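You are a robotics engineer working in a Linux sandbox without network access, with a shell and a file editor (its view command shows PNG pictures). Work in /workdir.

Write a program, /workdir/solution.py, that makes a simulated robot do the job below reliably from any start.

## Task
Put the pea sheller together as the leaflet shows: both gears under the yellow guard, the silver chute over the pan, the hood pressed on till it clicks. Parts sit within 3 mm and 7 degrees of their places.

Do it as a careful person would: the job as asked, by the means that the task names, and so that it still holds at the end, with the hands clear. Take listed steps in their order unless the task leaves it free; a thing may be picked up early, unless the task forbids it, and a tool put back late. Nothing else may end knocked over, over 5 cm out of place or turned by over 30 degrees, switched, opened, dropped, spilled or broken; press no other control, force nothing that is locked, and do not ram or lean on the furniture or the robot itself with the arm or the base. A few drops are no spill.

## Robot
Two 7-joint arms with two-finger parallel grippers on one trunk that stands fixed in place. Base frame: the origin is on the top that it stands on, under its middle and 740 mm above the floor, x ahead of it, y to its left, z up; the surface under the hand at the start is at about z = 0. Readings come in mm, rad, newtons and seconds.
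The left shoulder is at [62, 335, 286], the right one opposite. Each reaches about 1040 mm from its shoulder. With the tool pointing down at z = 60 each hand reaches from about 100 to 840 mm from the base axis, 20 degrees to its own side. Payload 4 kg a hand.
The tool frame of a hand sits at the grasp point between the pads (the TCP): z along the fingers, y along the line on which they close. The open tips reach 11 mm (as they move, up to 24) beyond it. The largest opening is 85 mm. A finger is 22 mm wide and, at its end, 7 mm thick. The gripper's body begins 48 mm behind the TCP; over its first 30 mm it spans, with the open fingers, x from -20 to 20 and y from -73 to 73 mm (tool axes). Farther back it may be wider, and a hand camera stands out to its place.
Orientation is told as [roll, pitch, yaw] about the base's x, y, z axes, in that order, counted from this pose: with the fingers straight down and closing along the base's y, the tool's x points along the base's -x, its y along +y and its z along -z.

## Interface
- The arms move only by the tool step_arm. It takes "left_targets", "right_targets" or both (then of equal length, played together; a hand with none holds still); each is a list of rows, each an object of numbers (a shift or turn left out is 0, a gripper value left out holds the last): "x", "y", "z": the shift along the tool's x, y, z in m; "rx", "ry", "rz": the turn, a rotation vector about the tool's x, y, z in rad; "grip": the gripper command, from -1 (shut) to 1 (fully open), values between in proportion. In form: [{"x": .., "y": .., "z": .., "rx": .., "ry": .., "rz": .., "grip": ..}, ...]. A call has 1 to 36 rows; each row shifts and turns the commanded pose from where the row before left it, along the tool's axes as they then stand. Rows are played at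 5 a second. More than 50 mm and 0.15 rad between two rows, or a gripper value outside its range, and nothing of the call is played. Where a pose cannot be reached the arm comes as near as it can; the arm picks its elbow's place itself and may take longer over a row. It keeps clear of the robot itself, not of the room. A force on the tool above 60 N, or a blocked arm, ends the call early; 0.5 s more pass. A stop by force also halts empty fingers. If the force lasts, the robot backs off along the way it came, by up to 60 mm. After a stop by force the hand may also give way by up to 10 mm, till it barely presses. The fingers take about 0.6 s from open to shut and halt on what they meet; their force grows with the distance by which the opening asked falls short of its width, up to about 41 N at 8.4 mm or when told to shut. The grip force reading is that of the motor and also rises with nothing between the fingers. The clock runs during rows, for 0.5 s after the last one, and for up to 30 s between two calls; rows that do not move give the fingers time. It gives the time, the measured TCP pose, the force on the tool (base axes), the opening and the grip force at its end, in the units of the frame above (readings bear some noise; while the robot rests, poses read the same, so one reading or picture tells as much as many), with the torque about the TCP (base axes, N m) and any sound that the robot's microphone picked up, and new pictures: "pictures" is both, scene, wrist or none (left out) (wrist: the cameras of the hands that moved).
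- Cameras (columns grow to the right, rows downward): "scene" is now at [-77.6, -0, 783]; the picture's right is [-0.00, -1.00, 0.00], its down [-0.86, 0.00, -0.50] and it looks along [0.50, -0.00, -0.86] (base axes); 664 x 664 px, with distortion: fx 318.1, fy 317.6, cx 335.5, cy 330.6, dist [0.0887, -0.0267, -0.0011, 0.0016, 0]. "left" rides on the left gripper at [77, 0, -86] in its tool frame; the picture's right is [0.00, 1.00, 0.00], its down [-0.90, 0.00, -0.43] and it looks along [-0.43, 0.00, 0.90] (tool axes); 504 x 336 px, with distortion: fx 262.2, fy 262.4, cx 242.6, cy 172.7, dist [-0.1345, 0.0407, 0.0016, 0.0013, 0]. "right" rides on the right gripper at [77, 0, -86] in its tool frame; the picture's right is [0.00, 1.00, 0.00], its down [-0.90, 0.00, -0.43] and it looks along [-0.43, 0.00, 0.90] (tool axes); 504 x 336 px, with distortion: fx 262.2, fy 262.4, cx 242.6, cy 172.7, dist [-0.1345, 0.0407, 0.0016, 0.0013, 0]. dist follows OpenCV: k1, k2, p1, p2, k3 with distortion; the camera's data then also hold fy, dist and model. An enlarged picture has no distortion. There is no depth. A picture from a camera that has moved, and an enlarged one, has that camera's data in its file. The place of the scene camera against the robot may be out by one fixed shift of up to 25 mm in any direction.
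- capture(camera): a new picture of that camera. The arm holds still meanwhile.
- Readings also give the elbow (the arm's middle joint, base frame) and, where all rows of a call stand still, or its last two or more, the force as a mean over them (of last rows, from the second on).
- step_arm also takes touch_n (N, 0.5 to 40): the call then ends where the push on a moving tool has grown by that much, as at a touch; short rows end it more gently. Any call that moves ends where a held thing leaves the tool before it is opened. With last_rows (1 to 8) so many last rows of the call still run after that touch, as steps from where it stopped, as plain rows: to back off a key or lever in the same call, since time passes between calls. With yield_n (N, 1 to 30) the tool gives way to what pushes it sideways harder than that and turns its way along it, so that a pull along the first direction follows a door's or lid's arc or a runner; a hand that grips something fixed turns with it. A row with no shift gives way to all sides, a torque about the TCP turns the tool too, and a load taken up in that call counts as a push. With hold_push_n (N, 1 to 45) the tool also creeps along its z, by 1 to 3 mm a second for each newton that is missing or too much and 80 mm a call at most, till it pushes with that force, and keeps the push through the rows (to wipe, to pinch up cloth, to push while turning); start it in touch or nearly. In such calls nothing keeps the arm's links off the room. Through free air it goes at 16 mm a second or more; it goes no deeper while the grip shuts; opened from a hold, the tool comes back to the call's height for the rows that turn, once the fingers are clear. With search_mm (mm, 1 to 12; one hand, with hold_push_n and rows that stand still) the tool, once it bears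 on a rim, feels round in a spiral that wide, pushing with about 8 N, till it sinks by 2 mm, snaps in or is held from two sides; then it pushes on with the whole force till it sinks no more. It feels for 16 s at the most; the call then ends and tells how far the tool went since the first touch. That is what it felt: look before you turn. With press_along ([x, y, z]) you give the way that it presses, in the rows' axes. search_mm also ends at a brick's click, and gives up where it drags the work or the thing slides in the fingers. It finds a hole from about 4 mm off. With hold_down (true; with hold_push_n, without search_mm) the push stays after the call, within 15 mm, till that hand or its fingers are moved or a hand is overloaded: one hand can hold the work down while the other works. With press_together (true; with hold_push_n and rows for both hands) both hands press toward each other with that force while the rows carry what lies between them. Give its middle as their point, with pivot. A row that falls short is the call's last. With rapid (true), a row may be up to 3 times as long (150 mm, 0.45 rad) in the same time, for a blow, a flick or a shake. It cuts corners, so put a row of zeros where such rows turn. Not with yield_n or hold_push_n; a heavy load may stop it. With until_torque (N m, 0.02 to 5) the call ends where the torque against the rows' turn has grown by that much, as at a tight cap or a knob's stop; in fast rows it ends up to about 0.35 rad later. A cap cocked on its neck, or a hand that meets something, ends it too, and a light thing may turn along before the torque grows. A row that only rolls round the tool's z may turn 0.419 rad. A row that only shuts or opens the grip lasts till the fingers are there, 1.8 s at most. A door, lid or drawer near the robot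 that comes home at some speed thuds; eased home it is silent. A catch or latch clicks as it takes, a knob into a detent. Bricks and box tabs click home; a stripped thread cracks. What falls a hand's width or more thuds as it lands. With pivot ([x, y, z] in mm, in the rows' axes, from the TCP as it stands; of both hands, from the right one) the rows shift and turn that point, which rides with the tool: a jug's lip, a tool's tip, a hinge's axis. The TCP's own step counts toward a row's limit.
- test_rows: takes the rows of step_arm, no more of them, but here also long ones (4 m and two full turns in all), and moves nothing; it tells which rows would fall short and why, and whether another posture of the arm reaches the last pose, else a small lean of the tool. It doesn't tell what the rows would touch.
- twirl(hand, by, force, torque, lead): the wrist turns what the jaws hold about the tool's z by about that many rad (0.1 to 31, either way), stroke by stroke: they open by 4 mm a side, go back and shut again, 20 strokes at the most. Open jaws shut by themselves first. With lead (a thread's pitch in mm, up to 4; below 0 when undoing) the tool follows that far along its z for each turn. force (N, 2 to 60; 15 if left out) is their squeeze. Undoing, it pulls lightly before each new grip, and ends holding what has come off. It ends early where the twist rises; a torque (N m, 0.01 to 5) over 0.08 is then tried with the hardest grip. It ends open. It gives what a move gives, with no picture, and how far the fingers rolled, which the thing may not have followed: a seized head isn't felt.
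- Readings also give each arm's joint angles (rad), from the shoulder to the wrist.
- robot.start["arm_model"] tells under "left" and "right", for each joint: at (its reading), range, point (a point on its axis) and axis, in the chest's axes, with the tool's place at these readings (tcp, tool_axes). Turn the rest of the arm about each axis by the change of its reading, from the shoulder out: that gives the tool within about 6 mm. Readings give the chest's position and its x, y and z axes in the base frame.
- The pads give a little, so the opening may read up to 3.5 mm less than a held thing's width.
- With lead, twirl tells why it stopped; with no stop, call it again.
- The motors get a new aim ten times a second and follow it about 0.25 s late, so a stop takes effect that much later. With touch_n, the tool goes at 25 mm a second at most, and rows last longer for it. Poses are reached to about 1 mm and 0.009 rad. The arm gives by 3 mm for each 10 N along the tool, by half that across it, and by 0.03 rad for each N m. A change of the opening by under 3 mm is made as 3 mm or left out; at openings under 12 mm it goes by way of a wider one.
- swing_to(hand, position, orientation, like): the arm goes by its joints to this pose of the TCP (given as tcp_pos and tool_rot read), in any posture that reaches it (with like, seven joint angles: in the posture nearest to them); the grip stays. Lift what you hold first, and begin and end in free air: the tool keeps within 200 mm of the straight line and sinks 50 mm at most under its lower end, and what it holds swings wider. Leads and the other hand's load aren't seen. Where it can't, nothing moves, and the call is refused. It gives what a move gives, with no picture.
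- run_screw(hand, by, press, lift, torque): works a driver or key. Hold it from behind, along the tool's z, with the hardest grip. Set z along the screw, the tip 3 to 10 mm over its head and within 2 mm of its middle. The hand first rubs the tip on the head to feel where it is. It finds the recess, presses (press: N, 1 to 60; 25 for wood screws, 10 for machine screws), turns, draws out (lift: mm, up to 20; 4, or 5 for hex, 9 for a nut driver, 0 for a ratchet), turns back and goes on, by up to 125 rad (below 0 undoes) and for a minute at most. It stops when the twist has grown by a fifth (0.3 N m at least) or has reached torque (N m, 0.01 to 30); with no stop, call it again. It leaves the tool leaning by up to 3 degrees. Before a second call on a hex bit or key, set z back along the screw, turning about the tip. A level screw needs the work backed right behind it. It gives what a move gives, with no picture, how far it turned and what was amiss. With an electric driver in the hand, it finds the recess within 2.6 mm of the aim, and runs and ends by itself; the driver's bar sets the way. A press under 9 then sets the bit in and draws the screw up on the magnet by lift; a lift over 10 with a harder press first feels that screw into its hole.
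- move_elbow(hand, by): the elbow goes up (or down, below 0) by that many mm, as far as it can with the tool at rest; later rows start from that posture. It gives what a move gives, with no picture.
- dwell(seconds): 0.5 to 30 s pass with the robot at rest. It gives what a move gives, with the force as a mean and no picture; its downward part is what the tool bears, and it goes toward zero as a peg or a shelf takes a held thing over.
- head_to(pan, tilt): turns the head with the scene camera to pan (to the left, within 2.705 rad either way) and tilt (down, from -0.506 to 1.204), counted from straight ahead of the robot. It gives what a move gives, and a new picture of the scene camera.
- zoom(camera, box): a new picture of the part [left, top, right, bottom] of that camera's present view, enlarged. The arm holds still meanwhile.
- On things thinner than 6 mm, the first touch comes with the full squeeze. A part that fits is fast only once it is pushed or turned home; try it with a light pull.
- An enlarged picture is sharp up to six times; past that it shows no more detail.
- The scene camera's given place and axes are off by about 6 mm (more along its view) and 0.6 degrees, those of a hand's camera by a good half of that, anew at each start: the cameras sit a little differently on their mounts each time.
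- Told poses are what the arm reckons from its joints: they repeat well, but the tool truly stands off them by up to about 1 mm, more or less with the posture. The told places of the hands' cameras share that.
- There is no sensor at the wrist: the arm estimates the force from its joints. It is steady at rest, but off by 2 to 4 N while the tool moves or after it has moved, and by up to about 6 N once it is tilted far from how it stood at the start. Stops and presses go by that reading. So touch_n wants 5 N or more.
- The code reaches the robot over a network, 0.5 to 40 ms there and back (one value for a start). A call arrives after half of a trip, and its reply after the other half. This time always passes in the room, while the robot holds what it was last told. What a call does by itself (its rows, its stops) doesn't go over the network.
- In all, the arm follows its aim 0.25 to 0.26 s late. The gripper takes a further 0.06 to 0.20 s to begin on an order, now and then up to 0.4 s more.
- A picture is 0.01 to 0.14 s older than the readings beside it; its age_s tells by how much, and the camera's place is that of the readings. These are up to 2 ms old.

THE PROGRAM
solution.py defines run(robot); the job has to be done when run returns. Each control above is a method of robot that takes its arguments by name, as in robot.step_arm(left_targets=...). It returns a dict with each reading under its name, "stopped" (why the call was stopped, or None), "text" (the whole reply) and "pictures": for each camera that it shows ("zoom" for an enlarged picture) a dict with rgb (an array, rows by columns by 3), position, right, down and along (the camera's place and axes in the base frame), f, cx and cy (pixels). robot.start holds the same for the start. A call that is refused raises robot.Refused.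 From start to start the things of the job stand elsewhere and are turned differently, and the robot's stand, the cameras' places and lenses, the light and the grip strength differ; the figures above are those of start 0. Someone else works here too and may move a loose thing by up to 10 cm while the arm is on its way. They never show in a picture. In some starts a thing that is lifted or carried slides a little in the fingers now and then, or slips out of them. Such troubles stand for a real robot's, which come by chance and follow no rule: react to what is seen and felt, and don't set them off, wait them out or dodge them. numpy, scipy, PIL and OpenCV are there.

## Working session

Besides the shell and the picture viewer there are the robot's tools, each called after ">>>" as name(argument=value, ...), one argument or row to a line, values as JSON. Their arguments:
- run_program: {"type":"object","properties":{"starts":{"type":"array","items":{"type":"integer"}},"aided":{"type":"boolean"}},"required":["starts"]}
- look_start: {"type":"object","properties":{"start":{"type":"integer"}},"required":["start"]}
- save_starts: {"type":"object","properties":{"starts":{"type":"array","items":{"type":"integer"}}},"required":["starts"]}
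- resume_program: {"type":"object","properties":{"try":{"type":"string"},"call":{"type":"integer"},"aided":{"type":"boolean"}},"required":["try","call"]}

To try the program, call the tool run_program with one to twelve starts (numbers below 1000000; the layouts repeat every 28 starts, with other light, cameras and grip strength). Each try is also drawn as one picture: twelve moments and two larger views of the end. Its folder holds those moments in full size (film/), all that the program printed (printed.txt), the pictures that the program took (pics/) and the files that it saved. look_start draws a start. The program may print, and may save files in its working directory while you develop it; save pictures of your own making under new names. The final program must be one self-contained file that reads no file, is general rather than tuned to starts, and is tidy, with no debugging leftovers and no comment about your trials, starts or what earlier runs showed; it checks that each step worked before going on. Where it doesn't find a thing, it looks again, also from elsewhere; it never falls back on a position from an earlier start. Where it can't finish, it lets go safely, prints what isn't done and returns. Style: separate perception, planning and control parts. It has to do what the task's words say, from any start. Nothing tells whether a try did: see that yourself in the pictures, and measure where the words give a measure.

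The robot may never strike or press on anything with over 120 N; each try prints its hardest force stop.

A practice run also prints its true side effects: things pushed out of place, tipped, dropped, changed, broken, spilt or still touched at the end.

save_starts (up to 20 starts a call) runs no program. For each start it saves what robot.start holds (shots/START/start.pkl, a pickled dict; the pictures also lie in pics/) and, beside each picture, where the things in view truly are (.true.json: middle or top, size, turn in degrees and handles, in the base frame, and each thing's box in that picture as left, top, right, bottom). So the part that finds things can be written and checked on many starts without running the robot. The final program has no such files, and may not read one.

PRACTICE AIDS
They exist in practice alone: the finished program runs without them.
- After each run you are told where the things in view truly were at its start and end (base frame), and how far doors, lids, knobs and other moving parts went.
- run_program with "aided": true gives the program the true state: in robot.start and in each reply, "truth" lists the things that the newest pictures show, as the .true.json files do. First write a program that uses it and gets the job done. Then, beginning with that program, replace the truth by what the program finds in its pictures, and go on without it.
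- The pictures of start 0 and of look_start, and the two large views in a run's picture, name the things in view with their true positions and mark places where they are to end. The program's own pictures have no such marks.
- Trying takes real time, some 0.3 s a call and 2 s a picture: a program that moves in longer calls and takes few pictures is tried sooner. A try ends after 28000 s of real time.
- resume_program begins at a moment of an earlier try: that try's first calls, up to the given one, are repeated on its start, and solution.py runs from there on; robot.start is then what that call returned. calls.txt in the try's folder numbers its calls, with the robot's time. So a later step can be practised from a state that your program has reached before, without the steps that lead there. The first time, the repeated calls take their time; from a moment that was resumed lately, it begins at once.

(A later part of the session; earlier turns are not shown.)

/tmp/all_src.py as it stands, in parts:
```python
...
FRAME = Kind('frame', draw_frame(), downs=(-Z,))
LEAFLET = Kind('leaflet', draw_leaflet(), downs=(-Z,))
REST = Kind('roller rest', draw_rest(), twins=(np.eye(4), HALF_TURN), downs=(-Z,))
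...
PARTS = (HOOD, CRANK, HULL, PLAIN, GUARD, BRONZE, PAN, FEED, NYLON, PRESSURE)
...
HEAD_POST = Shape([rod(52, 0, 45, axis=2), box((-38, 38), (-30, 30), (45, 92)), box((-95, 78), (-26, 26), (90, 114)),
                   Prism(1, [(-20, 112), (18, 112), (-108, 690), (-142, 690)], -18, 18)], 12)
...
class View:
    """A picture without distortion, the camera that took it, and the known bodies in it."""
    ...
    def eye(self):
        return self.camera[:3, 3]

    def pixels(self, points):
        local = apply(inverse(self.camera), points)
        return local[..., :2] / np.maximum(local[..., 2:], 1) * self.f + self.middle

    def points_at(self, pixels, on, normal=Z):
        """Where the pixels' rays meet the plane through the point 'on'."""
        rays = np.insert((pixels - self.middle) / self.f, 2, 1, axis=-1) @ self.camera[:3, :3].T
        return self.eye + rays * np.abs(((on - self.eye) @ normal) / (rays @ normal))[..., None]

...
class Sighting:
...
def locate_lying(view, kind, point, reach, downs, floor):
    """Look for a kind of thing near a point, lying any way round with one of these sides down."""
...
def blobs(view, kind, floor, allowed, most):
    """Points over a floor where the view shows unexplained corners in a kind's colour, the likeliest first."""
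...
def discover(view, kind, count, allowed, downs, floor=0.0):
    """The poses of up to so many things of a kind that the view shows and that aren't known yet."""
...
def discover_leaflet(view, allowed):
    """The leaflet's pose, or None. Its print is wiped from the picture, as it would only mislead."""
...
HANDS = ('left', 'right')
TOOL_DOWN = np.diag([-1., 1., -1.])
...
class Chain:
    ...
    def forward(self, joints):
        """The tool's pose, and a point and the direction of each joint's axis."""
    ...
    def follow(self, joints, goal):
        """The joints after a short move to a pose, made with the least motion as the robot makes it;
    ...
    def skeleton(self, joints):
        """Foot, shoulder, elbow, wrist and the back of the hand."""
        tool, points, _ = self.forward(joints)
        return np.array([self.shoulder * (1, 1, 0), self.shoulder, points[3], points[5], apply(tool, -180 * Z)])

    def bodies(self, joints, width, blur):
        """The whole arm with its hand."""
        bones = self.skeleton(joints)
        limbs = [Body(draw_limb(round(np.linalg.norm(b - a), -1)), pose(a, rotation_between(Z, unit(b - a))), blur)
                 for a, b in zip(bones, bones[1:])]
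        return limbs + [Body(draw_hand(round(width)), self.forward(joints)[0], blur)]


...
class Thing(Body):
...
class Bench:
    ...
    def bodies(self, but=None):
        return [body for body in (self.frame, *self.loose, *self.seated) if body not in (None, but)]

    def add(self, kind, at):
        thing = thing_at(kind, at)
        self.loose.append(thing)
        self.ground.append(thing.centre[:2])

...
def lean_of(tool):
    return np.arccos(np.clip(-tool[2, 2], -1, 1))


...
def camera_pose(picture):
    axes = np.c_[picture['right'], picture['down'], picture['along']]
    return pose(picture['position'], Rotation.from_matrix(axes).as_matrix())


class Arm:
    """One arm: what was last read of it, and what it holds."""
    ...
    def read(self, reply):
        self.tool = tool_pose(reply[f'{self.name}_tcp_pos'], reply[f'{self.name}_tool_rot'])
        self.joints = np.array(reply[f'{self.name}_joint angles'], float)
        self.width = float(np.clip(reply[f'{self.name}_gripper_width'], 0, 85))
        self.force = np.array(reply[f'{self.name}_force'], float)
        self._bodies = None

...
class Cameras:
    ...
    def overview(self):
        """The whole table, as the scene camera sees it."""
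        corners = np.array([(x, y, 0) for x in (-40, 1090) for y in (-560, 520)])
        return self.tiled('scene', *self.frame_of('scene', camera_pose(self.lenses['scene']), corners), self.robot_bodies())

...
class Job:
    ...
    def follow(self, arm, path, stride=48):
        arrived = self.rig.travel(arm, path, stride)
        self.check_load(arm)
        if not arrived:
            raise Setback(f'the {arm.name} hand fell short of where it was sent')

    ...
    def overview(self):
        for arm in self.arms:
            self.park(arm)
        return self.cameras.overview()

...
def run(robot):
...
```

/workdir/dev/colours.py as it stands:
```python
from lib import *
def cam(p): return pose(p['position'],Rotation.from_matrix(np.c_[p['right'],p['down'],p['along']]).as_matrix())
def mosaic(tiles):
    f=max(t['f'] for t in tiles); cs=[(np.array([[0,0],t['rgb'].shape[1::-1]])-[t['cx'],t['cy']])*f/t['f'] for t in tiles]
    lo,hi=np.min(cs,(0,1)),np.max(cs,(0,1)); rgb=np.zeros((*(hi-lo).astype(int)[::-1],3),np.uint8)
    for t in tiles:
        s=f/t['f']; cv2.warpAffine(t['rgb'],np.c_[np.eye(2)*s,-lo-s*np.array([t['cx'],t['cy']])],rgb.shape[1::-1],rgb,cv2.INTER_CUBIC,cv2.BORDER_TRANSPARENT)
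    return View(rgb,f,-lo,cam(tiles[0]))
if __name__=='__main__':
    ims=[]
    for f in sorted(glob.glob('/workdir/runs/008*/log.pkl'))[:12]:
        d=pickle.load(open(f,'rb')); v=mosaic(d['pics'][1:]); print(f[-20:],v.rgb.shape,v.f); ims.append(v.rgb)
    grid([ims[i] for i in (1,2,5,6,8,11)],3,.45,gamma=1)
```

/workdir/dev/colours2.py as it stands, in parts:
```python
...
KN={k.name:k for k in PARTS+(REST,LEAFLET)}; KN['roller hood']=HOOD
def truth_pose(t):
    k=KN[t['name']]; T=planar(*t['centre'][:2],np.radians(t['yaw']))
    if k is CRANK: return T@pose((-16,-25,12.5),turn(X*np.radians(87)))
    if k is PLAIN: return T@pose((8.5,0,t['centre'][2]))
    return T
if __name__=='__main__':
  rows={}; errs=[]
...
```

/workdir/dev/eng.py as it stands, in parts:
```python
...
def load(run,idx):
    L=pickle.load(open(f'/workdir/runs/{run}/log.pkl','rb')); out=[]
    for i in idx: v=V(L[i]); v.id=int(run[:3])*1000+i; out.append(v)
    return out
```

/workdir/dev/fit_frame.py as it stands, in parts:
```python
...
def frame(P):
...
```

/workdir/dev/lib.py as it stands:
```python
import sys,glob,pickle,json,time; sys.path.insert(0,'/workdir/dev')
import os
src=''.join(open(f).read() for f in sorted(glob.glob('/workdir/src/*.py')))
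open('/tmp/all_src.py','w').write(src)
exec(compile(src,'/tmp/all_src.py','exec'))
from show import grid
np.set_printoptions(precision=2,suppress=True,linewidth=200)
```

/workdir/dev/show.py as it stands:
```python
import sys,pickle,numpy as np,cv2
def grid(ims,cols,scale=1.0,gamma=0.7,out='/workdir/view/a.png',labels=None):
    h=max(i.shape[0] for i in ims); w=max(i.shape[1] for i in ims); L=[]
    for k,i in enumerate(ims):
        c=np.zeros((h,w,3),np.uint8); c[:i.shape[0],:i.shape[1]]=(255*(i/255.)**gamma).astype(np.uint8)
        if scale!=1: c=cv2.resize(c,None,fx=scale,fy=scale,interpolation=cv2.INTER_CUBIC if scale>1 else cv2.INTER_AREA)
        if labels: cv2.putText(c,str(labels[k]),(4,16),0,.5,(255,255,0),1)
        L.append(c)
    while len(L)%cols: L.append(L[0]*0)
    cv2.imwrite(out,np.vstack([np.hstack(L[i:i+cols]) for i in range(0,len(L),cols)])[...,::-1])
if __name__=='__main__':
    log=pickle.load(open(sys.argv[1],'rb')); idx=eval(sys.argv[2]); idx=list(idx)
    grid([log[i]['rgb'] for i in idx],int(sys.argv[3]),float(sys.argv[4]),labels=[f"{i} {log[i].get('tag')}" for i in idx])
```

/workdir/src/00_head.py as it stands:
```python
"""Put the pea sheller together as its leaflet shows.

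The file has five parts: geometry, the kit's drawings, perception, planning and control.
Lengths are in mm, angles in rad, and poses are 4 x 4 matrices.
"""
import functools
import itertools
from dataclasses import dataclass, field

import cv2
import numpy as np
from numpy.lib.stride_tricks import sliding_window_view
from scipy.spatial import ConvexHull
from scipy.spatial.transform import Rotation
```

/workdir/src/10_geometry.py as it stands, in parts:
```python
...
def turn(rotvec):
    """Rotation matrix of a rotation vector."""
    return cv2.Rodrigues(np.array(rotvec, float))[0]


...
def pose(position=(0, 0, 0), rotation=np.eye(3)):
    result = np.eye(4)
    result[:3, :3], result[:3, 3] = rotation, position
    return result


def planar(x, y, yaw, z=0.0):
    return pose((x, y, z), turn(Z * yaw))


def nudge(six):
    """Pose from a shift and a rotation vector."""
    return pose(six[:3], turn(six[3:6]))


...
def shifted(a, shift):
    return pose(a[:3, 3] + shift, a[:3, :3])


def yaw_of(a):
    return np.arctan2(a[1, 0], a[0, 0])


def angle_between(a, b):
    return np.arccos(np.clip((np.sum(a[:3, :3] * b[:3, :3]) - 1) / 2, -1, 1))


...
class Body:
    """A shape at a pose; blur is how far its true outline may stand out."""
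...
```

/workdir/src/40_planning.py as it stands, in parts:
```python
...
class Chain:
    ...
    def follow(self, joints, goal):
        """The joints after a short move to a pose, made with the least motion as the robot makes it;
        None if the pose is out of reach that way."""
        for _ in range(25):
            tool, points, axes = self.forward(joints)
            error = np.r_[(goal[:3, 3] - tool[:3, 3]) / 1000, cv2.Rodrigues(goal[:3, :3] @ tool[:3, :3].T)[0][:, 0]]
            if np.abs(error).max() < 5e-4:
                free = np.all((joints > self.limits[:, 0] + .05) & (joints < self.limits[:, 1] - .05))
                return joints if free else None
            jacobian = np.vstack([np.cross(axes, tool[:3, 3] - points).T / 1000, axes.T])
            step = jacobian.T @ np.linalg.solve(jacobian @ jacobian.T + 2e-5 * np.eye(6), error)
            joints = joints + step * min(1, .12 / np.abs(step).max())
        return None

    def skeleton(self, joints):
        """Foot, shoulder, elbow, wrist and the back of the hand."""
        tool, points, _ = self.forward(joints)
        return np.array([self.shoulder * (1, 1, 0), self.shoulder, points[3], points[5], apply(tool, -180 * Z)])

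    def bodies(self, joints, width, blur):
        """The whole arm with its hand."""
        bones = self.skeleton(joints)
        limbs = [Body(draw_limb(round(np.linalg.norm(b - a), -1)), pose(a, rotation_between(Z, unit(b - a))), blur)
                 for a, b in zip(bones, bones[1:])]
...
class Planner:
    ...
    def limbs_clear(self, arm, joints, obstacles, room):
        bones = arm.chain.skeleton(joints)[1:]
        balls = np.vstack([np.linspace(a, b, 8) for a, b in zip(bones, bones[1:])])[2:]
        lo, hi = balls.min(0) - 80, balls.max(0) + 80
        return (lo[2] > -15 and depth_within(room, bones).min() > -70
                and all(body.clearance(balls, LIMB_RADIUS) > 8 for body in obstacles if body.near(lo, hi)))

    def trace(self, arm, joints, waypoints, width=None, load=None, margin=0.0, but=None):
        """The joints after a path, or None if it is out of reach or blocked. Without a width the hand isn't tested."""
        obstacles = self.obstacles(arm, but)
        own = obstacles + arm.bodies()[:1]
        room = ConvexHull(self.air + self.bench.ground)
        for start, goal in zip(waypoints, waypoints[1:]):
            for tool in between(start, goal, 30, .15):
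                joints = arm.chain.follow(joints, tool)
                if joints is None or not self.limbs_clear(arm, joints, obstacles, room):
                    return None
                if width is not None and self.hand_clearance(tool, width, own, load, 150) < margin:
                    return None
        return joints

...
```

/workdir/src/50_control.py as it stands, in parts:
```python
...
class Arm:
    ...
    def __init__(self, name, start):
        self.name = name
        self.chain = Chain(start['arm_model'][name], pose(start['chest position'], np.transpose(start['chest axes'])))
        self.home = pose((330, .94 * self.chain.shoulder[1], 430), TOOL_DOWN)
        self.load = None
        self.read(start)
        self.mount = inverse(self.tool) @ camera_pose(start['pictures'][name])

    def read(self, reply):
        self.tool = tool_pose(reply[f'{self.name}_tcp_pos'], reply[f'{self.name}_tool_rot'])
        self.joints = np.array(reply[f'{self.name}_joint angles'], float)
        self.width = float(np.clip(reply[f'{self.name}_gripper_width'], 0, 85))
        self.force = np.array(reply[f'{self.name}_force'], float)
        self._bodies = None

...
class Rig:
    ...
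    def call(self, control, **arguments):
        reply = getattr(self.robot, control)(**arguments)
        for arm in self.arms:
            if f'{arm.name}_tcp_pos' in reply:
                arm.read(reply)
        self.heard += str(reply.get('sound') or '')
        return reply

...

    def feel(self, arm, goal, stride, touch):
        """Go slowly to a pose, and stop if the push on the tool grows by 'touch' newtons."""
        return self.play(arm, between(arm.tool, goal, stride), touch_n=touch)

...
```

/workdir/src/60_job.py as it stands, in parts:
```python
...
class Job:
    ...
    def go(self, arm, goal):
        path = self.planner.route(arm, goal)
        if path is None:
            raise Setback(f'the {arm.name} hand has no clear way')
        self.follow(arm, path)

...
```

```bash
cd /workdir/dev && cat > layouts.py <<'E'
from lib import *
from colours2 import KN,truth_pose
out={}
for s in range(28):
    st=pickle.load(open(f'../shots/{s}/start.pkl','rb')); th=json.load(open(f'../shots/{s}/pics/000_scene.true.json'))['things']
    p=st['pictures']['scene']; K=np.array([[p['f'],0,p['cx']],[0,p['fy'],p['cy']],[0,0,1]]); D=np.array(p['dist'])
    K2=np.array([[800,0,800],[0,800,800],[0,0,1.]]); m=cv2.initUndistortRectifyMap(K,D,None,K2,(1600,1600),cv2.CV_32FC1)
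    v=View(cv2.remap(p['rgb'],*m,cv2.INTER_CUBIC),800,(800,800),camera_pose(p))
    e=[]
    for t in th:
        b=np.array(t['box'],float); c=cv2.undistortPoints(((b[:2]+b[2:])/2-.5)[None,None],K,D,P=K2)[0,0]
        e.append(np.array(t['centre'])-v.points_at(c,np.array(t['centre'])))
    v.camera=shifted(v.camera,np.median(e,0))
    arms=[Arm(h,st) for h in HANDS]; v.hiders=[b for a in arms for b in a.bodies()]+[Body(HEAD_POST,np.eye(4))]
    ok=lambda q:(q[:,0]>100)&(q[:,0]<1000)&(np.abs(q[:,1])<500)
    f=discover(v,FRAME,1,ok,FRAME.downs)
    if not f:
        f=[max((locate_lying(v,FRAME,q,60,FRAME.downs,0) for q in blobs(v,FRAME,0,ok,3)),key=lambda x:x.score).pose]
    f=f[0]; o=v.points_at(v.pixels(f[:3,3]),np.zeros(3))
    l=discover_leaflet(v,ok); r=discover(v,REST,1,ok,REST.downs)
    out[s]=dict(frame=(o[0],o[1],yaw_of(f)),leaflet=l,rest=r,things=th)
    print(s,len(th),np.round(out[s]['frame'],2),None if l is None else (l[:2,3].round(),round(yaw_of(l),2)),[x[:2,3].round() for x in r],set(t['name'] for t in th)-set(k.name for k in PARTS))
pickle.dump(out,open('layouts.pkl','wb'))
E
python layouts.py
```

```text
0 13 [491.42 -29.01  -0.  ] (array([670., 298.]), np.float64(0.05)) [array([740., -23.])] {'roller hood'}
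1 14 [389.02 -29.42   0.  ] (array([619., -31.]), np.float64(-1.55)) [array([638.,  -9.])] {'roller hood', 'leaflet'}
2 14 [440.41 -30.27   0.01] (array([661., -20.]), np.float64(-1.56)) [array([693.,  -9.])] {'roller hood', 'leaflet'}
3 13 [492.02 -28.76  -0.  ] None [array([764.,   5.])] {'roller hood'}
4 14 [490.22 -30.74  -0.01] None [array([744., -13.])] {'roller hood', 'leaflet'}
5 13 [488.61 -28.59   0.  ] None [array([734.,  -7.])] {'roller hood'}
6 13 [492.69 -31.56  -0.01] (array([797., 210.]), np.float64(0.1)) [] {'roller hood'}
7 14 [ 318.15 -140.78   -1.58] None [array([ 320., -383.])] {'roller hood', 'roller rest'}
8 13 [489.64 -28.93   0.  ] None [array([740.,  -9.])] {'roller hood'}
9 13 [494.12 -28.48   0.01] None [array([741.,  -6.])] {'roller hood'}
10 13 [490.96 -31.58  -0.01] (array([684., 287.]), np.float64(-0.02)) [array([742., -12.])] {'roller hood'}
11 13 [492.13 -30.29  -0.  ] None [array([745., -10.])] {'roller hood'}
12 14 [491.47 -30.67   0.  ] None [array([744.,  -9.])] {'roller hood', 'leaflet'}
13 15 [440.75 -30.19   0.01] None [array([693.,  -7.])] {'roller hood', 'leaflet', 'roller rest'}
14 14 [492.52 -32.03   0.  ] None [array([749., -11.])] {'roller hood', 'leaflet'}
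15 14 [490.23 -29.96  -0.  ] (array([707.,  22.]), np.float64(-1.57)) [array([739., -10.])] {'roller hood', 'leaflet'}
16 14 [490.31 -29.53   0.  ] None [array([738., -10.])] {'roller hood', 'leaflet'}
17 14 [491.84 -30.07  -0.01] None [array([741., -13.])] {'roller hood', 'leaflet'}
18 13 [489.72 -30.58  -0.  ] None [array([737., -10.])] {'roller hood'}
19 13 [492.37 -29.36   0.  ] (array([757.,  49.]), np.float64(-1.57)) [array([765., -21.])] {'roller hood'}
20 15 [271.05 -89.99  -1.57] (array([ 577., -385.]), np.float64(-1.51)) [array([ 293., -339.])] {'roller hood', 'leaflet', 'roller rest'}
21 13 [491.19 -29.31  -0.  ] None [array([739., -10.])] {'roller hood'}
22 13 [494.61 -30.34   0.  ] None [array([748.,  -8.])] {'roller hood'}
23 13 [490.79 -29.53  -0.  ] None [array([741., -10.])] {'roller hood'}
24 13 [490.87 -29.93   0.  ] (array([687., -15.]), np.float64(-1.57)) [array([737.,  -8.])] {'roller hood'}
25 14 [390.47 -29.84   0.  ] (array([733., 311.]), np.float64(0.01)) [array([590., -20.])] {'roller hood', 'roller rest'}
26 13 [489.94 -30.5   -0.  ] (array([786., 321.]), np.float64(-0.04)) [array([744.,  34.])] {'roller hood'}
27 13 [489.68 -30.2   -0.  ] None [array([739., -10.])] {'roller hood'}
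```

```bash
cd /workdir/dev && cat > mock.py <<'E'
from lib import *
import lib, traceback
from colours2 import KN,truth_pose
LAY=pickle.load(open('/workdir/dev/layouts.pkl','rb'))
class Mock:
    class Refused(Exception): pass
    def __init__(s,n,st=None):
        s.start=st or pickle.load(open(f'/workdir/shots/{n}/start.pkl','rb')); s.arms={h:Arm(h,s.start) for h in HANDS}; s.t=0; s.calls=0; s.tests=0; s.job=None; s.minclear=99
        for a in s.arms.values(): a.tool=a.chain.forward(a.joints)[0]
    def reply(s):
        r=dict(stopped=None,text='',t=s.t)
        for h,a in s.arms.items():
            r.update({h+'_tcp_pos':a.tool[:3,3],h+'_tool_rot':Rotation.from_matrix(a.tool[:3,:3]@TOOL_DOWN.T).as_euler('xyz'),h+'_joint angles':a.joints,h+'_gripper_width':a.width,h+'_force':[0,0,0],h+'_grip_force':0})
        return r
    def step_arm(s,left_targets=None,right_targets=None,**kw):
        s.calls+=1; n=0
        for h,rows in (('left',left_targets),('right',right_targets)):
            a=s.arms[h]; T=a.tool; assert rows is None or 0<len(rows)<=36; n=max(n,len(rows or []))
            for r in rows or []:
                d=np.array([r.get(k,0) for k in('x','y','z','rx','ry','rz')])*[1000,1000,1000,1,1,1]
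                assert np.linalg.norm(d[:3])<=50 and np.linalg.norm(d[3:])<=.15,d
                if 'grip' in r: a.width=(r['grip']+1)*42.5; a.width=max(a.width,getattr(s,'block',0)); s.t+=.4
                if np.abs(d).max()>0:
                    T=T@nudge(d); q=a.chain.follow(a.joints,T)
                    if q is None: print('   MOCK: out of reach',h,a.joints,T[:3,3])
                    else: a.joints,a.tool=q,T
        s.t+=.2*n+.5
        return s.reply()
    def test_rows(s,**kw): s.tests+=1; return dict(text='every row is in reach')
def install(job,rob,n,verbose):
    L=LAY[n]; b=job.bench
    def find_frame():
        job.overview(); b.frame=Body(FRAME.shape,planar(*L['frame'])); b.ground.append(b.frame.pose[:2,3])
        lt=[t for t in L['things'] if t['name']=='leaflet']; l=L['leaflet']
        if l is not None and (not lt) and l[1,3]>150: b.loose.append(Thing(LEAFLET.shape,planar(*l[:2,3],yaw_of(l)),6,LEAFLET))
        if lt: b.loose.append(Thing(LEAFLET.shape,planar(*lt[0]['centre'][:2],np.radians(lt[0]['yaw'])),6,LEAFLET))
    def survey():
        job.overview()
        if len(b.loose)<3 and not b.seated:
            for t in L['things']:
                if KN[t['name']] in PARTS: b.add(KN[t['name']],truth_pose(t))
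            for r in L['rest']: b.add(REST,r)
    job.find_frame=find_frame; job.survey=survey
    class V: pass
    def view(*a,**k): v=V(); v.hiders=[b.frame]; return v
    job.cameras.overview=job.cameras.close_up=view
    lib.locate_near=lambda v,k,at,r:Sighting(at,1,1); lib.calibrate=lambda v,f,s:(f,np.eye(4),1)
    lib.locate_held=lambda v,k,t,g:Sighting(t@g,1,1); lib.refine=lambda v,s,g,*a:Sighting(g,1,1); lib.locate_seated=lambda v,k,at:Sighting(at,1,1)
    pick=job.pick
    def p2(tr):
        rob.block=tr.grasp.pinch.width; t=tr.thing.pose@tr.grasp.closing
        job.log.append(f"{tr.thing.kind.name[:5]}:{tr.arm.name[0]}{np.degrees(lean_of(t)):.0f}"+('' if tr.final else '*')+(f"p{tr.thing.kind.pinches.index(tr.grasp.pinch)}" if tr.grasp.pinch is not tr.thing.kind.pinches[0] else '')+(f"s{angle_between(tr.grasp.held,tr.grasp.closing):.1f}" if angle_between(tr.grasp.held,tr.grasp.closing)>.05 else ''))
        if verbose: print(job.log[-1],tr.opening,t[:3,3],tr.arm.joints,'t',rob.t,'cpu',time.process_time())
        pick(tr); rob.block=0
    job.pick=p2; job.log=[]
if __name__=='__main__':
  for n in eval(sys.argv[1]):
    rob=Mock(n); t0=time.process_time(); out=[]; J=lib.Job
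    def mk(r):
        j=J(r); install(j,r,n,len(sys.argv)>2); rob.job=j; return j
    lib.Job=mk; lib.print=lambda *a:(out.append(' '.join(map(str,a))) if ': set' not in str(a[0]) else None) or (len(sys.argv)>2 and print(*a))
    try: lib.run(rob)
    except Exception: out.append(traceback.format_exc()[-900:])
    lib.Job=J
    print(n,f'sim {rob.t:.0f} cpu {time.process_time()-t0:.0f} calls {rob.calls} tests {rob.tests}',' '.join(rob.job.log),'|',*dict.fromkeys(out),flush=True)
E
export OMP_NUM_THREADS=1 OPENBLAS_NUM_THREADS=1; python - <<'E'
import pickle
L=pickle.load(open('layouts.pkl','rb'))
for s,l in L.items():
    for t in l['things']:
        if t['name']=='leaflet': print(s,t['centre'],t['yaw'],t['size'], None if l['leaflet'] is None else l['leaflet'][:2,3].round())
E
timeout 500 python mock.py "[0]" v
```

```text
1 [621.0, 311.0, 133.0] 4.0 [420.0, 193.0, 265.0] [619. -31.]
2 [712.0, 303.0, 133.0] 5.0 [420.0, 193.0, 265.0] [661. -20.]
4 [743.0, 284.0, 133.0] -7.0 [420.0, 193.0, 265.0] None
12 [767.0, 305.0, 133.0] 3.0 [420.0, 193.0, 265.0] None
13 [781.0, 275.0, 133.0] 3.0 [420.0, 193.0, 265.0] None
14 [733.0, 262.0, 133.0] 0.0 [420.0, 193.0, 265.0] None
15 [719.0, 251.0, 133.0] 5.0 [420.0, 193.0, 265.0] [707.  22.]
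16 [795.0, 281.0, 133.0] 0.0 [420.0, 193.0, 265.0] None
17 [691.0, 306.0, 133.0] 5.0 [420.0, 193.0, 265.0] None
20 [568.0, -384.0, 133.0] -87.0 [420.0, 193.0, 265.0] [ 577. -385.]
Not finished: the left hand has no clear way.
0 sim 0 cpu 0 calls 0 tests 0  | Not finished: the left hand has no clear way. Traceback (most recent call last):
  File "/workdir/dev/mock.py", line 62, in <module>
    try: lib.run(rob)
         ~~~~~~~^^^^^
  File "/tmp/all_src.py", line 1837, in run
    job.park(arm)
    ~~~~~~~~^^^^^
  File "/tmp/all_src.py", line 1498, in park
    self.go(arm, arm.home)
    ~~~~~~~^^^^^^^^^^^^^^^
  File "/tmp/all_src.py", line 1488, in go
    raise Setback(f'the {arm.name} hand has no clear way')
lib.Setback: the left hand has no clear way
```

```bash
cd /workdir/dev && python - <<'E'
import re
p='../src/40_planning.py'; s=open(p).read()
old=s[s.index("        for _ in range(25):\n            tool, points, axes = self.forward(joints)"):s.index("    def skeleton")]
new='''        for _ in range(25):
            tool, points, axes = self.forward(joints)
            error = np.r_[(goal[:3, 3] - tool[:3, 3]) / 1000, cv2.Rodrigues(goal[:3, :3] @ tool[:3, :3].T)[0][:, 0]]
            if np.abs(error).max() < 5e-4:
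                return joints
            jacobian = np.vstack([np.cross(axes, tool[:3, 3] - points).T / 1000, axes.T])
            for _ in range(2):
                step = jacobian.T @ np.linalg.solve(jacobian @ jacobian.T + 2e-5 * np.eye(6), error)
                stopped = np.where(step > 0, joints >= self.limits[:, 1], joints <= self.limits[:, 0])
                if not stopped.any():
                    break
                jacobian[:, stopped] = 0
            joints = np.clip(joints + step * min(1, .12 / np.abs(step).max()), *self.limits.T)
        return None

    def slack(self, joints):
        """How far the joint that is nearest to its end still is from it."""
        return np.min(np.abs(joints[:, None] - self.limits))

'''
s=s.replace(old,new)
s=s.replace('''                joints = arm.chain.follow(joints, tool)
                if joints is None or not self.limbs_clear(arm, joints, obstacles, room):
                    return None
''','''                joints = arm.chain.follow(joints, tool)
                if joints is None or not self.limbs_clear(arm, joints, obstacles, room):
                    return None
                if arm.chain.slack(joints) < .03 < arm.chain.slack(arm.joints) - .15:
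                    return None
''')
open(p,'w').write(s)
p='../src/50_control.py'; s=open(p).read()
s=s.replace("self.home = pose((330, .94 * self.chain.shoulder[1], 430), TOOL_DOWN)","self.home = pose((330, .94 * self.chain.shoulder[1], 430), turn(-.7 * Z) @ TOOL_DOWN)")
open(p,'w').write(s)
E
export OMP_NUM_THREADS=1 OPENBLAS_NUM_THREADS=1; timeout 500 python mock.py "[0]" v; python - <<'E'
import pickle,numpy as np
for s in range(28):
    st=pickle.load(open(f'../shots/{s}/start.pkl','rb')); print(s,np.round(st['left_joint angles'],1),np.round(st['left_tcp_pos']),np.round(st['right_joint angles'],1),np.round(st['right_tcp_pos']),np.round(st['right_tool_rot'],1))
E
```

```text
pea p:r0 79.0 [ 522.   -221.     34.01] [ 0.87  0.82  1.1   1.71 -0.8   1.14 -1.98] t 65.60000000000001 cpu 3.403996251
pea pan: set [0. 0. 0.]
bronz:r0 40.9 [198.  190.   27.2] [ 1.06  0.77 -0.44  1.43  0.35  1.02  2.52] t 91.40000000000003 cpu 4.543219528
bronze bearing: set [0. 0. 0.]
bronz:r33* 40.9 [ 218.32 -308.36   29.32] [ 1.53  0.78  1.15  2.26 -0.34  0.98 -2.05] t 119.80000000000007 cpu 30.514782108
bronz:r0 40.9 [ 350.  -245.    27.2] [ 1.1   0.47  1.1   2.27 -0.63  0.75 -1.66] t 135.60000000000008 cpu 30.785996832
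bronze bearing: set [0. 0. 0.]
crank:r11 48.0 [ 761.93 -159.39   30.13] [ 0.49  1.03  0.54  0.88 -0.39  1.15 -0.13] t 157.5000000000001 cpu 31.19492246
crank roller: set [0. 0. 0.]
nylon:r0 40.9 [443. 103.  39.] [ 1.26  0.91  0.87  1.28 -0.69  1.25 -1.87] t 179.2000000000001 cpu 32.242459406
nylon bearing: set [0. 0. 0.]
nylon:r11 40.9 [ 219.25 -197.67   40.66] [ 1.69  0.53  1.34  2.32 -0.53  0.96 -2.31] t 198.10000000000008 cpu 34.544991173
nylon bearing: set [0. 0. 0.]
plain:r22* 48.0 [728.68  30.28  34.37] [ 0.54  1.11  0.66  0.8  -0.98  1.28 -1.77] t 218.20000000000007 cpu 40.567400572
plain:r11p1 48.0 [665.    81.76  30.66] [ 0.68  1.17  0.72  0.6  -0.84  1.45 -1.85] t 232.4000000000001 cpu 44.526239428
plain roller: set [0. 0. 0.]
press:r0 40.9 [282.    46.    33.45] [ 1.05  0.52  0.03  1.81 -0.02  0.81  1.51] t 257.2000000000001 cpu 45.768238663
pressure block: set [0. 0. 0.]
press:r11 26.9 [ 403.92 -183.42   35.11] [ 0.27  0.52  0.01  1.85 -0.16  0.93  2.53] t 274.40000000000003 cpu 46.551475197
pressure block: set [0. 0. 0.]
hull :r0 78.0 [278.   -45.    27.23] [ 1.08  0.4   0.22  2.08 -0.14  0.67  0.87] t 292.69999999999993 cpu 47.018633544
hull chute: set [0. 0. 0.]
feed :r0 78.0 [309.   134.    36.23] [ 1.26  0.69  0.32  1.49 -0.24  1.    0.53] t 312.59999999999985 cpu 48.205959091
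feed chute: set [0. 0. 0.]
gear :l0 63.7 [ 129.   -202.     73.84] [ 1.4   0.6  -0.27  1.56  0.4   0.95  1.81] t 354.5999999999998 cpu 61.825844599
gear guard: set [0. 0. 0.]
hood:l44s0.4 48.1 [909.91  79.05  43.11] [ 0.33  1.01  0.15  1.44  0.52 -0.31  2.59] t 376.1999999999997 cpu 70.47592915
hood: set [0. 0. 0.]
0 sim 422 cpu 70 calls 192 tests 60 pea p:r0 bronz:r0 bronz:r33* bronz:r0 crank:r11 nylon:r0 nylon:r11 plain:r22* plain:r11p1 press:r0 press:r11 hull :r0 feed :r0 gear :l0 hood:l44s0.4 |
0 [ 0.5  0.2 -0.2  1.4  0.   1.6  2.4] [365.  93. 399.] [ 2.  -0.5  1.3  1.7  0.4  1.6  2.4] [ 372. -272.  373.] [0. 0. 0.]
1 [ 0.3  0.2 -0.4  1.5  0.1  1.5  2.4] [362. 102. 357.] [-0.8  0.5 -1.5  1.4  0.5  1.6  2.5] [ 453. -300.  360.] [0. 0. 0.]
2 [-0.1  0.3 -0.8  1.4  0.2  1.5  2.5] [432. 159. 354.] [-0.6  0.5 -1.2  1.5  0.5  1.5  2.5] [ 475. -263.  315.] [0. 0. 0.]
3 [ 0.2  0.1 -0.5  1.5  0.   1.6  2.5] [349. 140. 396.] [ 0.3  0.  -0.3  1.5  0.   1.6  2.6] [ 340. -159.  396.] [0. 0. 0.]
4 [-0.1  0.2 -0.5  1.4  0.1  1.5  2.7] [419. 191. 374.] [-0.6  0.6 -1.3  1.5  0.5  1.5  2.5] [ 472. -270.  304.] [0. 0. 0.]
5 [ 0.5  0.2 -0.2  1.3  0.   1.6  2.4] [367.  82. 403.] [-0.8  0.7 -1.6  1.5  0.7  1.6  2.4] [ 479. -326.  315.] [ 0. -0.  0.]
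6 [ 0.7  0.5 -0.4  1.1  0.2  1.6  2.1] [370. -69. 360.] [-0.2  0.1  0.4  1.6 -0.   1.4 -2.5] [ 352. -518.  352.] [0. 0. 0.]
7 [ 0.3  0.2 -0.4  1.4  0.1  1.6  2.4] [361. 107. 395.] [ 1.4 -0.2  0.8  1.6  0.1  1.6  2.5] [ 314. -207.  405.] [0. 0. 0.]
8 [ 0.1  0.3 -0.6  1.4  0.2  1.5  2.5] [441. 127. 339.] [ 2.  -0.5  1.3  1.7  0.4  1.6  2.4] [ 369. -273.  357.] [ 0. -0.  0.]
9 [ 0.   0.3 -0.5  1.5  0.1  1.4  2.6] [427. 170. 322.] [ 0.6  0.1 -0.   1.4  0.   1.6  2.5] [ 358. -116.  407.] [0. 0. 0.]
10 [ 0.5  0.5 -0.2  1.   0.1  1.7  2.4] [458.  36. 396.] [-0.8  0.6 -1.4  1.5  0.6  1.5  2.5] [ 453. -301.  328.] [0. 0. 0.]
11 [ 0.2  0.1 -0.5  1.5  0.1  1.5  2.5] [355. 125. 377.] [-0.3  0.3 -0.9  1.6  0.3  1.3  2.5] [ 421. -184.  304.] [0. 0. 0.]
12 [-0.2  0.2 -0.7  1.7  0.2  1.3  2.6] [412. 204. 307.] [-0.3  0.3 -0.9  1.5  0.3  1.4  2.5] [ 425. -175.  332.] [0. 0. 0.]
13 [ 0.3  0.6 -0.4  1.   0.2  1.6  2.5] [540.  61. 314.] [ 1.9 -0.5  1.1  1.7  0.5  1.7  2.4] [ 351. -297.  395.] [0. 0. 0.]
14 [-0.   0.4 -0.7  1.5  0.2  1.4  2.5] [438. 140. 315.] [-0.5  0.3 -1.1  1.5  0.3  1.5  2.5] [ 411. -207.  361.] [ 0. -0. -0.]
15 [-0.1  0.3 -0.6  1.5  0.2  1.4  2.6] [427. 170. 329.] [ 0.2  0.1 -0.4  1.5  0.   1.6  2.5] [ 348. -141.  393.] [0. 0. 0.]
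16 [-0.   0.3 -0.7  1.5  0.2  1.4  2.5] [435. 149. 308.] [-0.3  0.3 -0.9  1.4  0.3  1.5  2.5] [ 426. -175.  372.] [ 0. -0. -0.]
17 [ 0.1  0.3 -0.5  1.5  0.2  1.4  2.5] [437. 143. 326.] [-0.8  0.6 -1.4  1.6  0.6  1.5  2.5] [ 457. -294.  313.] [-0.  0.  0.]
18 [-0.1  0.3 -0.6  1.5  0.2  1.4  2.6] [426. 172. 325.] [-0.5  0.4 -1.2  1.6  0.3  1.4  2.4] [ 417. -194.  322.] [0. 0. 0.]
19 [ 0.2  0.1 -0.4  1.5  0.   1.6  2.5] [348. 143. 395.] [-0.2  0.3 -0.8  1.5  0.2  1.4  2.5] [ 429. -163.  335.] [0. 0. 0.]
20 [ 0.3  0.6 -0.4  1.   0.2  1.5  2.5] [541.  57. 308.] [ 2.1 -0.5  1.3  1.7  0.5  1.7  2.3] [ 380. -260.  369.] [ 0. -0.  0.]
21 [ 0.3  0.1 -0.4  1.5  0.   1.6  2.5] [355. 127. 394.] [-0.7  0.5 -1.4  1.4  0.5  1.6  2.5] [ 459. -291.  352.] [0. 0. 0.]
22 [ 0.   0.3 -0.6  1.4  0.2  1.5  2.5] [437. 143. 347.] [-0.7  0.6 -1.3  1.5  0.6  1.5  2.5] [ 466. -280.  311.] [0. 0. 0.]
23 [ 0.3  0.2 -0.4  1.4  0.1  1.5  2.4] [362. 102. 383.] [ 1.5 -0.2  0.8  1.7  0.2  1.6  2.5] [ 308. -217.  398.] [0. 0. 0.]
24 [-0.2  0.3 -0.8  1.4  0.2  1.5  2.6] [422. 183. 375.] [-0.5  0.3 -1.1  1.5  0.3  1.5  2.5] [ 414. -200.  358.] [ 0. -0. -0.]
25 [ 0.4  0.4 -0.3  1.1  0.1  1.7  2.5] [453.  78. 396.] [-0.7  0.5 -1.3  1.4  0.5  1.6  2.5] [ 467. -277.  354.] [ 0. -0.  0.]
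26 [-0.   0.3 -0.6  1.4  0.2  1.5  2.6] [431. 160. 346.] [ 0.3  0.1 -0.4  1.5  0.1  1.5  2.5] [ 358. -118.  383.] [ 0.  0. -0.]
27 [ 0.2  0.1 -0.4  1.5  0.   1.6  2.6] [345. 151. 412.] [-0.1  0.3 -0.7  1.4  0.2  1.5  2.6] [ 427. -170.  372.] [ 0. -0.  0.]
```

```bash
cd /workdir && cat runs/008_start49/printed.txt; cat runs/008_start49/calls.txt; cat dev/kin.py | head -50; grep -h -E "move|ready|swing" runs/007*/printed.txt | head -40
```

```text
errors [-0.4  0.   0.4] [0.  0.2 0.5]
no view (0, 0, 150) -25
no view (0, 0, 450) -25
ready [ 1.4  -0.3   1.12  1.98  0.27  1.31  2.78]
no view (620, 280, 130) -75
1 1.7 s step_arm
2 3.4 s step_arm
3 4.5 s step_arm
4 4.5 s capture
5 4.5 s zoom
6 4.6 s zoom
7 4.6 s zoom
8 4.6 s zoom
9 8.3 s swing_to
10 8.3 s zoom
11 11.7 s swing_to
12 11.7 s zoom
13 18.8 s swing_to
14 24.4 s swing_to
15 24.4 s zoom
16 31.5 s swing_to
17 31.5 s zoom
18 39.1 s swing_to
19 39.1 s zoom
20 44.7 s swing_to
21 44.7 s test_rows
22 44.8 s test_rows
23 44.8 s test_rows
24 44.8 s test_rows
25 44.8 s test_rows
26 44.8 s test_rows
27 44.8 s test_rows
28 44.8 s test_rows
29 44.8 s test_rows
30 44.8 s test_rows
31 44.8 s test_rows
32 44.8 s test_rows
33 44.8 s test_rows
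34 44.8 s test_rows
35 44.8 s test_rows
36 44.8 s test_rows
37 44.8 s test_rows
38 44.9 s test_rows
39 44.9 s test_rows
40 44.9 s test_rows
41 44.9 s test_rows
42 44.9 s test_rows
43 44.9 s test_rows
44 44.9 s test_rows
45 44.9 s test_rows
46 44.9 s test_rows
47 44.9 s test_rows
48 44.9 s test_rows
49 44.9 s test_rows
50 44.9 s test_rows
from eng import *
class K:
    def __init__(s,start,h):
        m=start['arm_model'][h]; s.at=np.array(m['at']); s.pt=np.array(m['point'])+start['chest position']; s.ax=unit(np.array(m['axis'])); s.rng=np.array(m['range'])
        s.T=pose(np.array(m['tcp'])+start['chest position'],np.array(m['tool_axes']).T)
    def fk(s,q):
        T=np.eye(4); P=[];A=[]
        for i in range(7):
            P.append(apply(T,s.pt[i])); A.append(T[:3,:3]@s.ax[i]); R=turn(s.ax[i]*(q[i]-s.at[i])); T=T@pose(s.pt[i]-R@s.pt[i],R)
        return T@s.T,np.array(P),np.array(A)
    def jac(s,q):
        T,P,A=s.fk(q); return T,np.vstack([np.cross(A,T[:3,3]-P).T/1000,A.T]),P
    def swivel(s,q):
        T,P,A=s.fk(q); S,E,W=P[1],P[3],P[5]; u=unit(W-S); up=unit(Z-u*u[2]); side=np.cross(up,u); e=E-S; return np.arctan2(e@side,e@up)
    def follow(s,q,T0,T1,W=np.ones(7),n=60):
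        q=np.array(q,float); rv=rotvec_of(inverse(T0)@T1)
        for k in range(1,n+3):
            a=min(1,k/n); G=pose(T0[:3,3]*(1-a)+T1[:3,3]*a,T0[:3,:3]@turn(rv*a)); T,J,P=s.jac(q)
            e=np.r_[(G[:3,3]-T[:3,3])/1000,rotvec_of(G[:3,:3]@T[:3,:3].T)]; Jw=J/W
            q=q+Jw.T@np.linalg.solve(Jw@J.T+1e-6*np.eye(6),e)
        return q
if __name__=='__main__':
  import glob
  np.set_printoptions(precision=2,suppress=True,linewidth=200)
  for f in sorted(glob.glob('/workdir/runs/007*/log.pkl')):
    d=pickle.load(open(f,'rb')); ks={h:K(d['start'],h) for h in('left','right')}
    for h,q0,a,b,q1,c in d['moves']:
        k=ks[h]; qp=k.follow(q0,pose(*a),pose(*c))
        print(h,np.array(q1),qp-q1,'sw %.2f -> %.2f pred %.2f'%(k.swivel(q0),k.swivel(q1),k.swivel(qp)),'fkerr %.1f'%gap_between(k.fk(q1)[0],pose(*c)),c[0]-b[0])
```

```bash
cd /workdir/dev && df -h /workdir | tail -1 && free -g | head -2 && python - <<'E'
p='../src/50_control.py'; s=open(p).read()
s=s.replace("""        self.home = pose((330, .94 * self.chain.shoulder[1], 430), turn(-.7 * Z) @ TOOL_DOWN)
""","""        self.ready = np.array([.1 * np.sign(self.chain.shoulder[1]), .1, 0, 1.1, 0, 1.65, 1.57])
        self.home = self.chain.forward(self.ready)[0]
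""")
s=s.replace("""    def feel(self""","""    def settle(self, arm):
        \"\"\"With the hand at home, bring the joints back to their usual posture.\"\"\"
        angles = Rotation.from_matrix(arm.home[:3, :3] @ TOOL_DOWN.T).as_euler('xyz')
        with contextlib.suppress(self.robot.Refused):
            self.call('swing_to', hand=arm.name, position=arm.home[:3, 3].tolist(), orientation=angles.tolist(),
                      like=arm.ready.tolist())

    def feel(self""")
open(p,'w').write(s)
p='../src/00_head.py'; s=open(p).read()
s=s.replace("import functools","import contextlib\nimport functools"); open(p,'w').write(s)
p='../src/60_job.py'; s=open(p).read()
s=s.replace("""            self.go(arm, arm.home)
""","""            self.go(arm, arm.home)
            if np.abs(arm.joints - arm.ready).max() > .6:
                self.rig.settle(arm)
""")
open(p,'w').write(s)
p='mock.py'; s=open(p).read()
s=s.replace("    def test_rows(s","""    def swing_to(s,hand,position,orientation,like):
        a=s.arms[hand]; s.swings+=1; a.joints=np.array(like); a.tool=a.chain.forward(a.joints)[0]; s.t+=5; return s.reply()
    def test_rows(s""").replace("s.tests=0;","s.tests=0; s.swings=0;").replace("tests {rob.tests}","tests {rob.tests} sw {rob.swings}")
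s=s.replace("if l is not None and (not lt) and l[1,3]>150: b.loose.append(Thing(LEAFLET.shape,planar(*l[:2,3],yaw_of(l)),6,LEAFLET))","if not lt: b.loose.append(Thing(LEAFLET.shape,planar(*l[:2,3],yaw_of(l)) if l is not None and l[1,3]>150 else planar(*((570,-385,-1.57) if n==7 else (740,330,0))),6,LEAFLET))")
s=s.replace("if ': set' not in str(a[0]) else None) or (len(sys.argv)>2 and print(*a))","or (len(sys.argv)>2 and print(*a))) if ': set' not in str(a[0]) else None")
open(p,'w').write(s)
E
export OMP_NUM_THREADS=1 OPENBLAS_NUM_THREADS=1; timeout 500 python mock.py "[0]" v; python - <<'E'
from lib import *
st=pickle.load(open('../shots/0/start.pkl','rb'))
for h in HANDS: a=Arm(h,st); print(a.home,a.chain.skeleton(a.ready),a.chain.span)
E
```

```text
/dev/vda        252G  1.9G   80G   3% /
               total        used        free      shared  buff/cache   available
Mem:               3           0           3           0           0           3
pea p:r0 79.0 [ 522.   -221.     34.01] [ 0.22  0.59 -0.01  1.68  0.01  0.87  0.46] t 39.300000000000004 cpu 3.532208576
bronz:r0 40.9 [198.  190.   27.2] [ 1.23  0.73 -0.13  1.44  0.11  0.98 -0.43] t 58.400000000000006 cpu 4.103840239
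bronz:l11 40.9 [ 216.16 -313.97   28.86] [ 0.86  0.85 -0.58  1.43  0.28  0.66  0.55] t 84.60000000000002 cpu 31.23521091
crank:l44* 48.0 [ 753.37 -159.13   29.38] [ 1.12  1.11  0.64  1.14 -0.    0.42 -0.95] t 107.50000000000006 cpu 69.862906987
crank:l4 48.0 [595.   106.2   28.92] [ 0.28  0.79 -0.13  1.31  0.03  1.02 -0.38] t 124.90000000000008 cpu 70.300659829
nylon:l0 40.9 [443. 103.  39.] [ 0.22  0.58 -0.46  1.77  0.32  0.87  0.66] t 146.00000000000006 cpu 71.216016861
nylon:l0 40.9 [ 217. -200.   39.] [ 0.94  0.83 -0.65  1.35  0.52  1.12  0.69] t 164.90000000000003 cpu 71.668705374
plain:l22* 48.0 [731.55  42.69  34.37] [ 0.13  1.33 -0.66  0.25  0.25  1.58  1.5 ] t 185.00000000000003 cpu 97.839043362
plain:l0 48.0 [671.93 109.    29.  ] [ 0.39  0.98  0.11  0.89 -0.1   1.28 -0.82] t 202.60000000000005 cpu 98.578793657
press:l0 40.9 [282.    46.    33.45] [ 0.27  0.56 -0.89  2.04  0.6   0.82  2.24] t 226.20000000000007 cpu 99.482598084
press:l11 26.9 [ 403.92 -183.42   35.11] [ 0.74  1.19 -0.81  0.61  0.62  1.65  2.43] t 258.00000000000006 cpu 103.311527957
hull :l0 78.0 [278.   -45.    27.23] [ 1.25  0.53  0.29  1.84 -0.21  0.8  -2.49] t 283.59999999999997 cpu 104.467815435
feed :l0 78.0 [309.   134.    36.23] [ 0.91  0.31  0.31  2.2  -0.15  0.65 -1.91] t 303.4999999999999 cpu 104.799157453
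gear :l0 63.7 [ 129.   -202.     73.84] [ 1.42  0.66 -0.04  1.39  0.03  1.09 -0.95] t 327.0999999999998 cpu 105.199342349
hood:l44s0.2 40.10000000000005 [910.94  81.18  43.11] [ 0.    1.07 -0.37  1.12 -0.01  0.28  0.5 ] t 349.3999999999997 cpu 107.229653938
0 sim 390 cpu 106 calls 188 tests 58 sw 1 pea p:r0 bronz:r0 bronz:l11 crank:l44* crank:l4 nylon:l0 nylon:l0 plain:l22* plain:l0 press:l0 press:l11 hull :l0 feed :l0 gear :l0 hood:l44s0.2 |
[[ -0.1   -0.95   0.29 481.7 ]
 [ -1.     0.09  -0.03 286.29]
 [  0.    -0.29  -0.96 522.08]
 [  0.     0.     0.     1.  ]] [[ 59.87 329.82   0.  ]
 [ 59.87 329.82 285.9 ]
 [102.23 330.97 704.63]
 [393.06 295.32 818.48]
 [430.2  291.45 694.48]] 735.1858245412868
[[   0.1     0.95    0.29  482.15]
 [   0.99   -0.1    -0.03 -370.98]
 [   0.      0.29   -0.96  522.06]
 [   0.      0.      0.      1.  ]] [[  60.13 -330.18    0.  ]
 [  60.13 -330.18  285.9 ]
 [ 101.41 -339.73  704.58]
 [ 393.55 -362.32  818.48]
 [ 430.66 -365.83  694.47]] 735.229292086116
```

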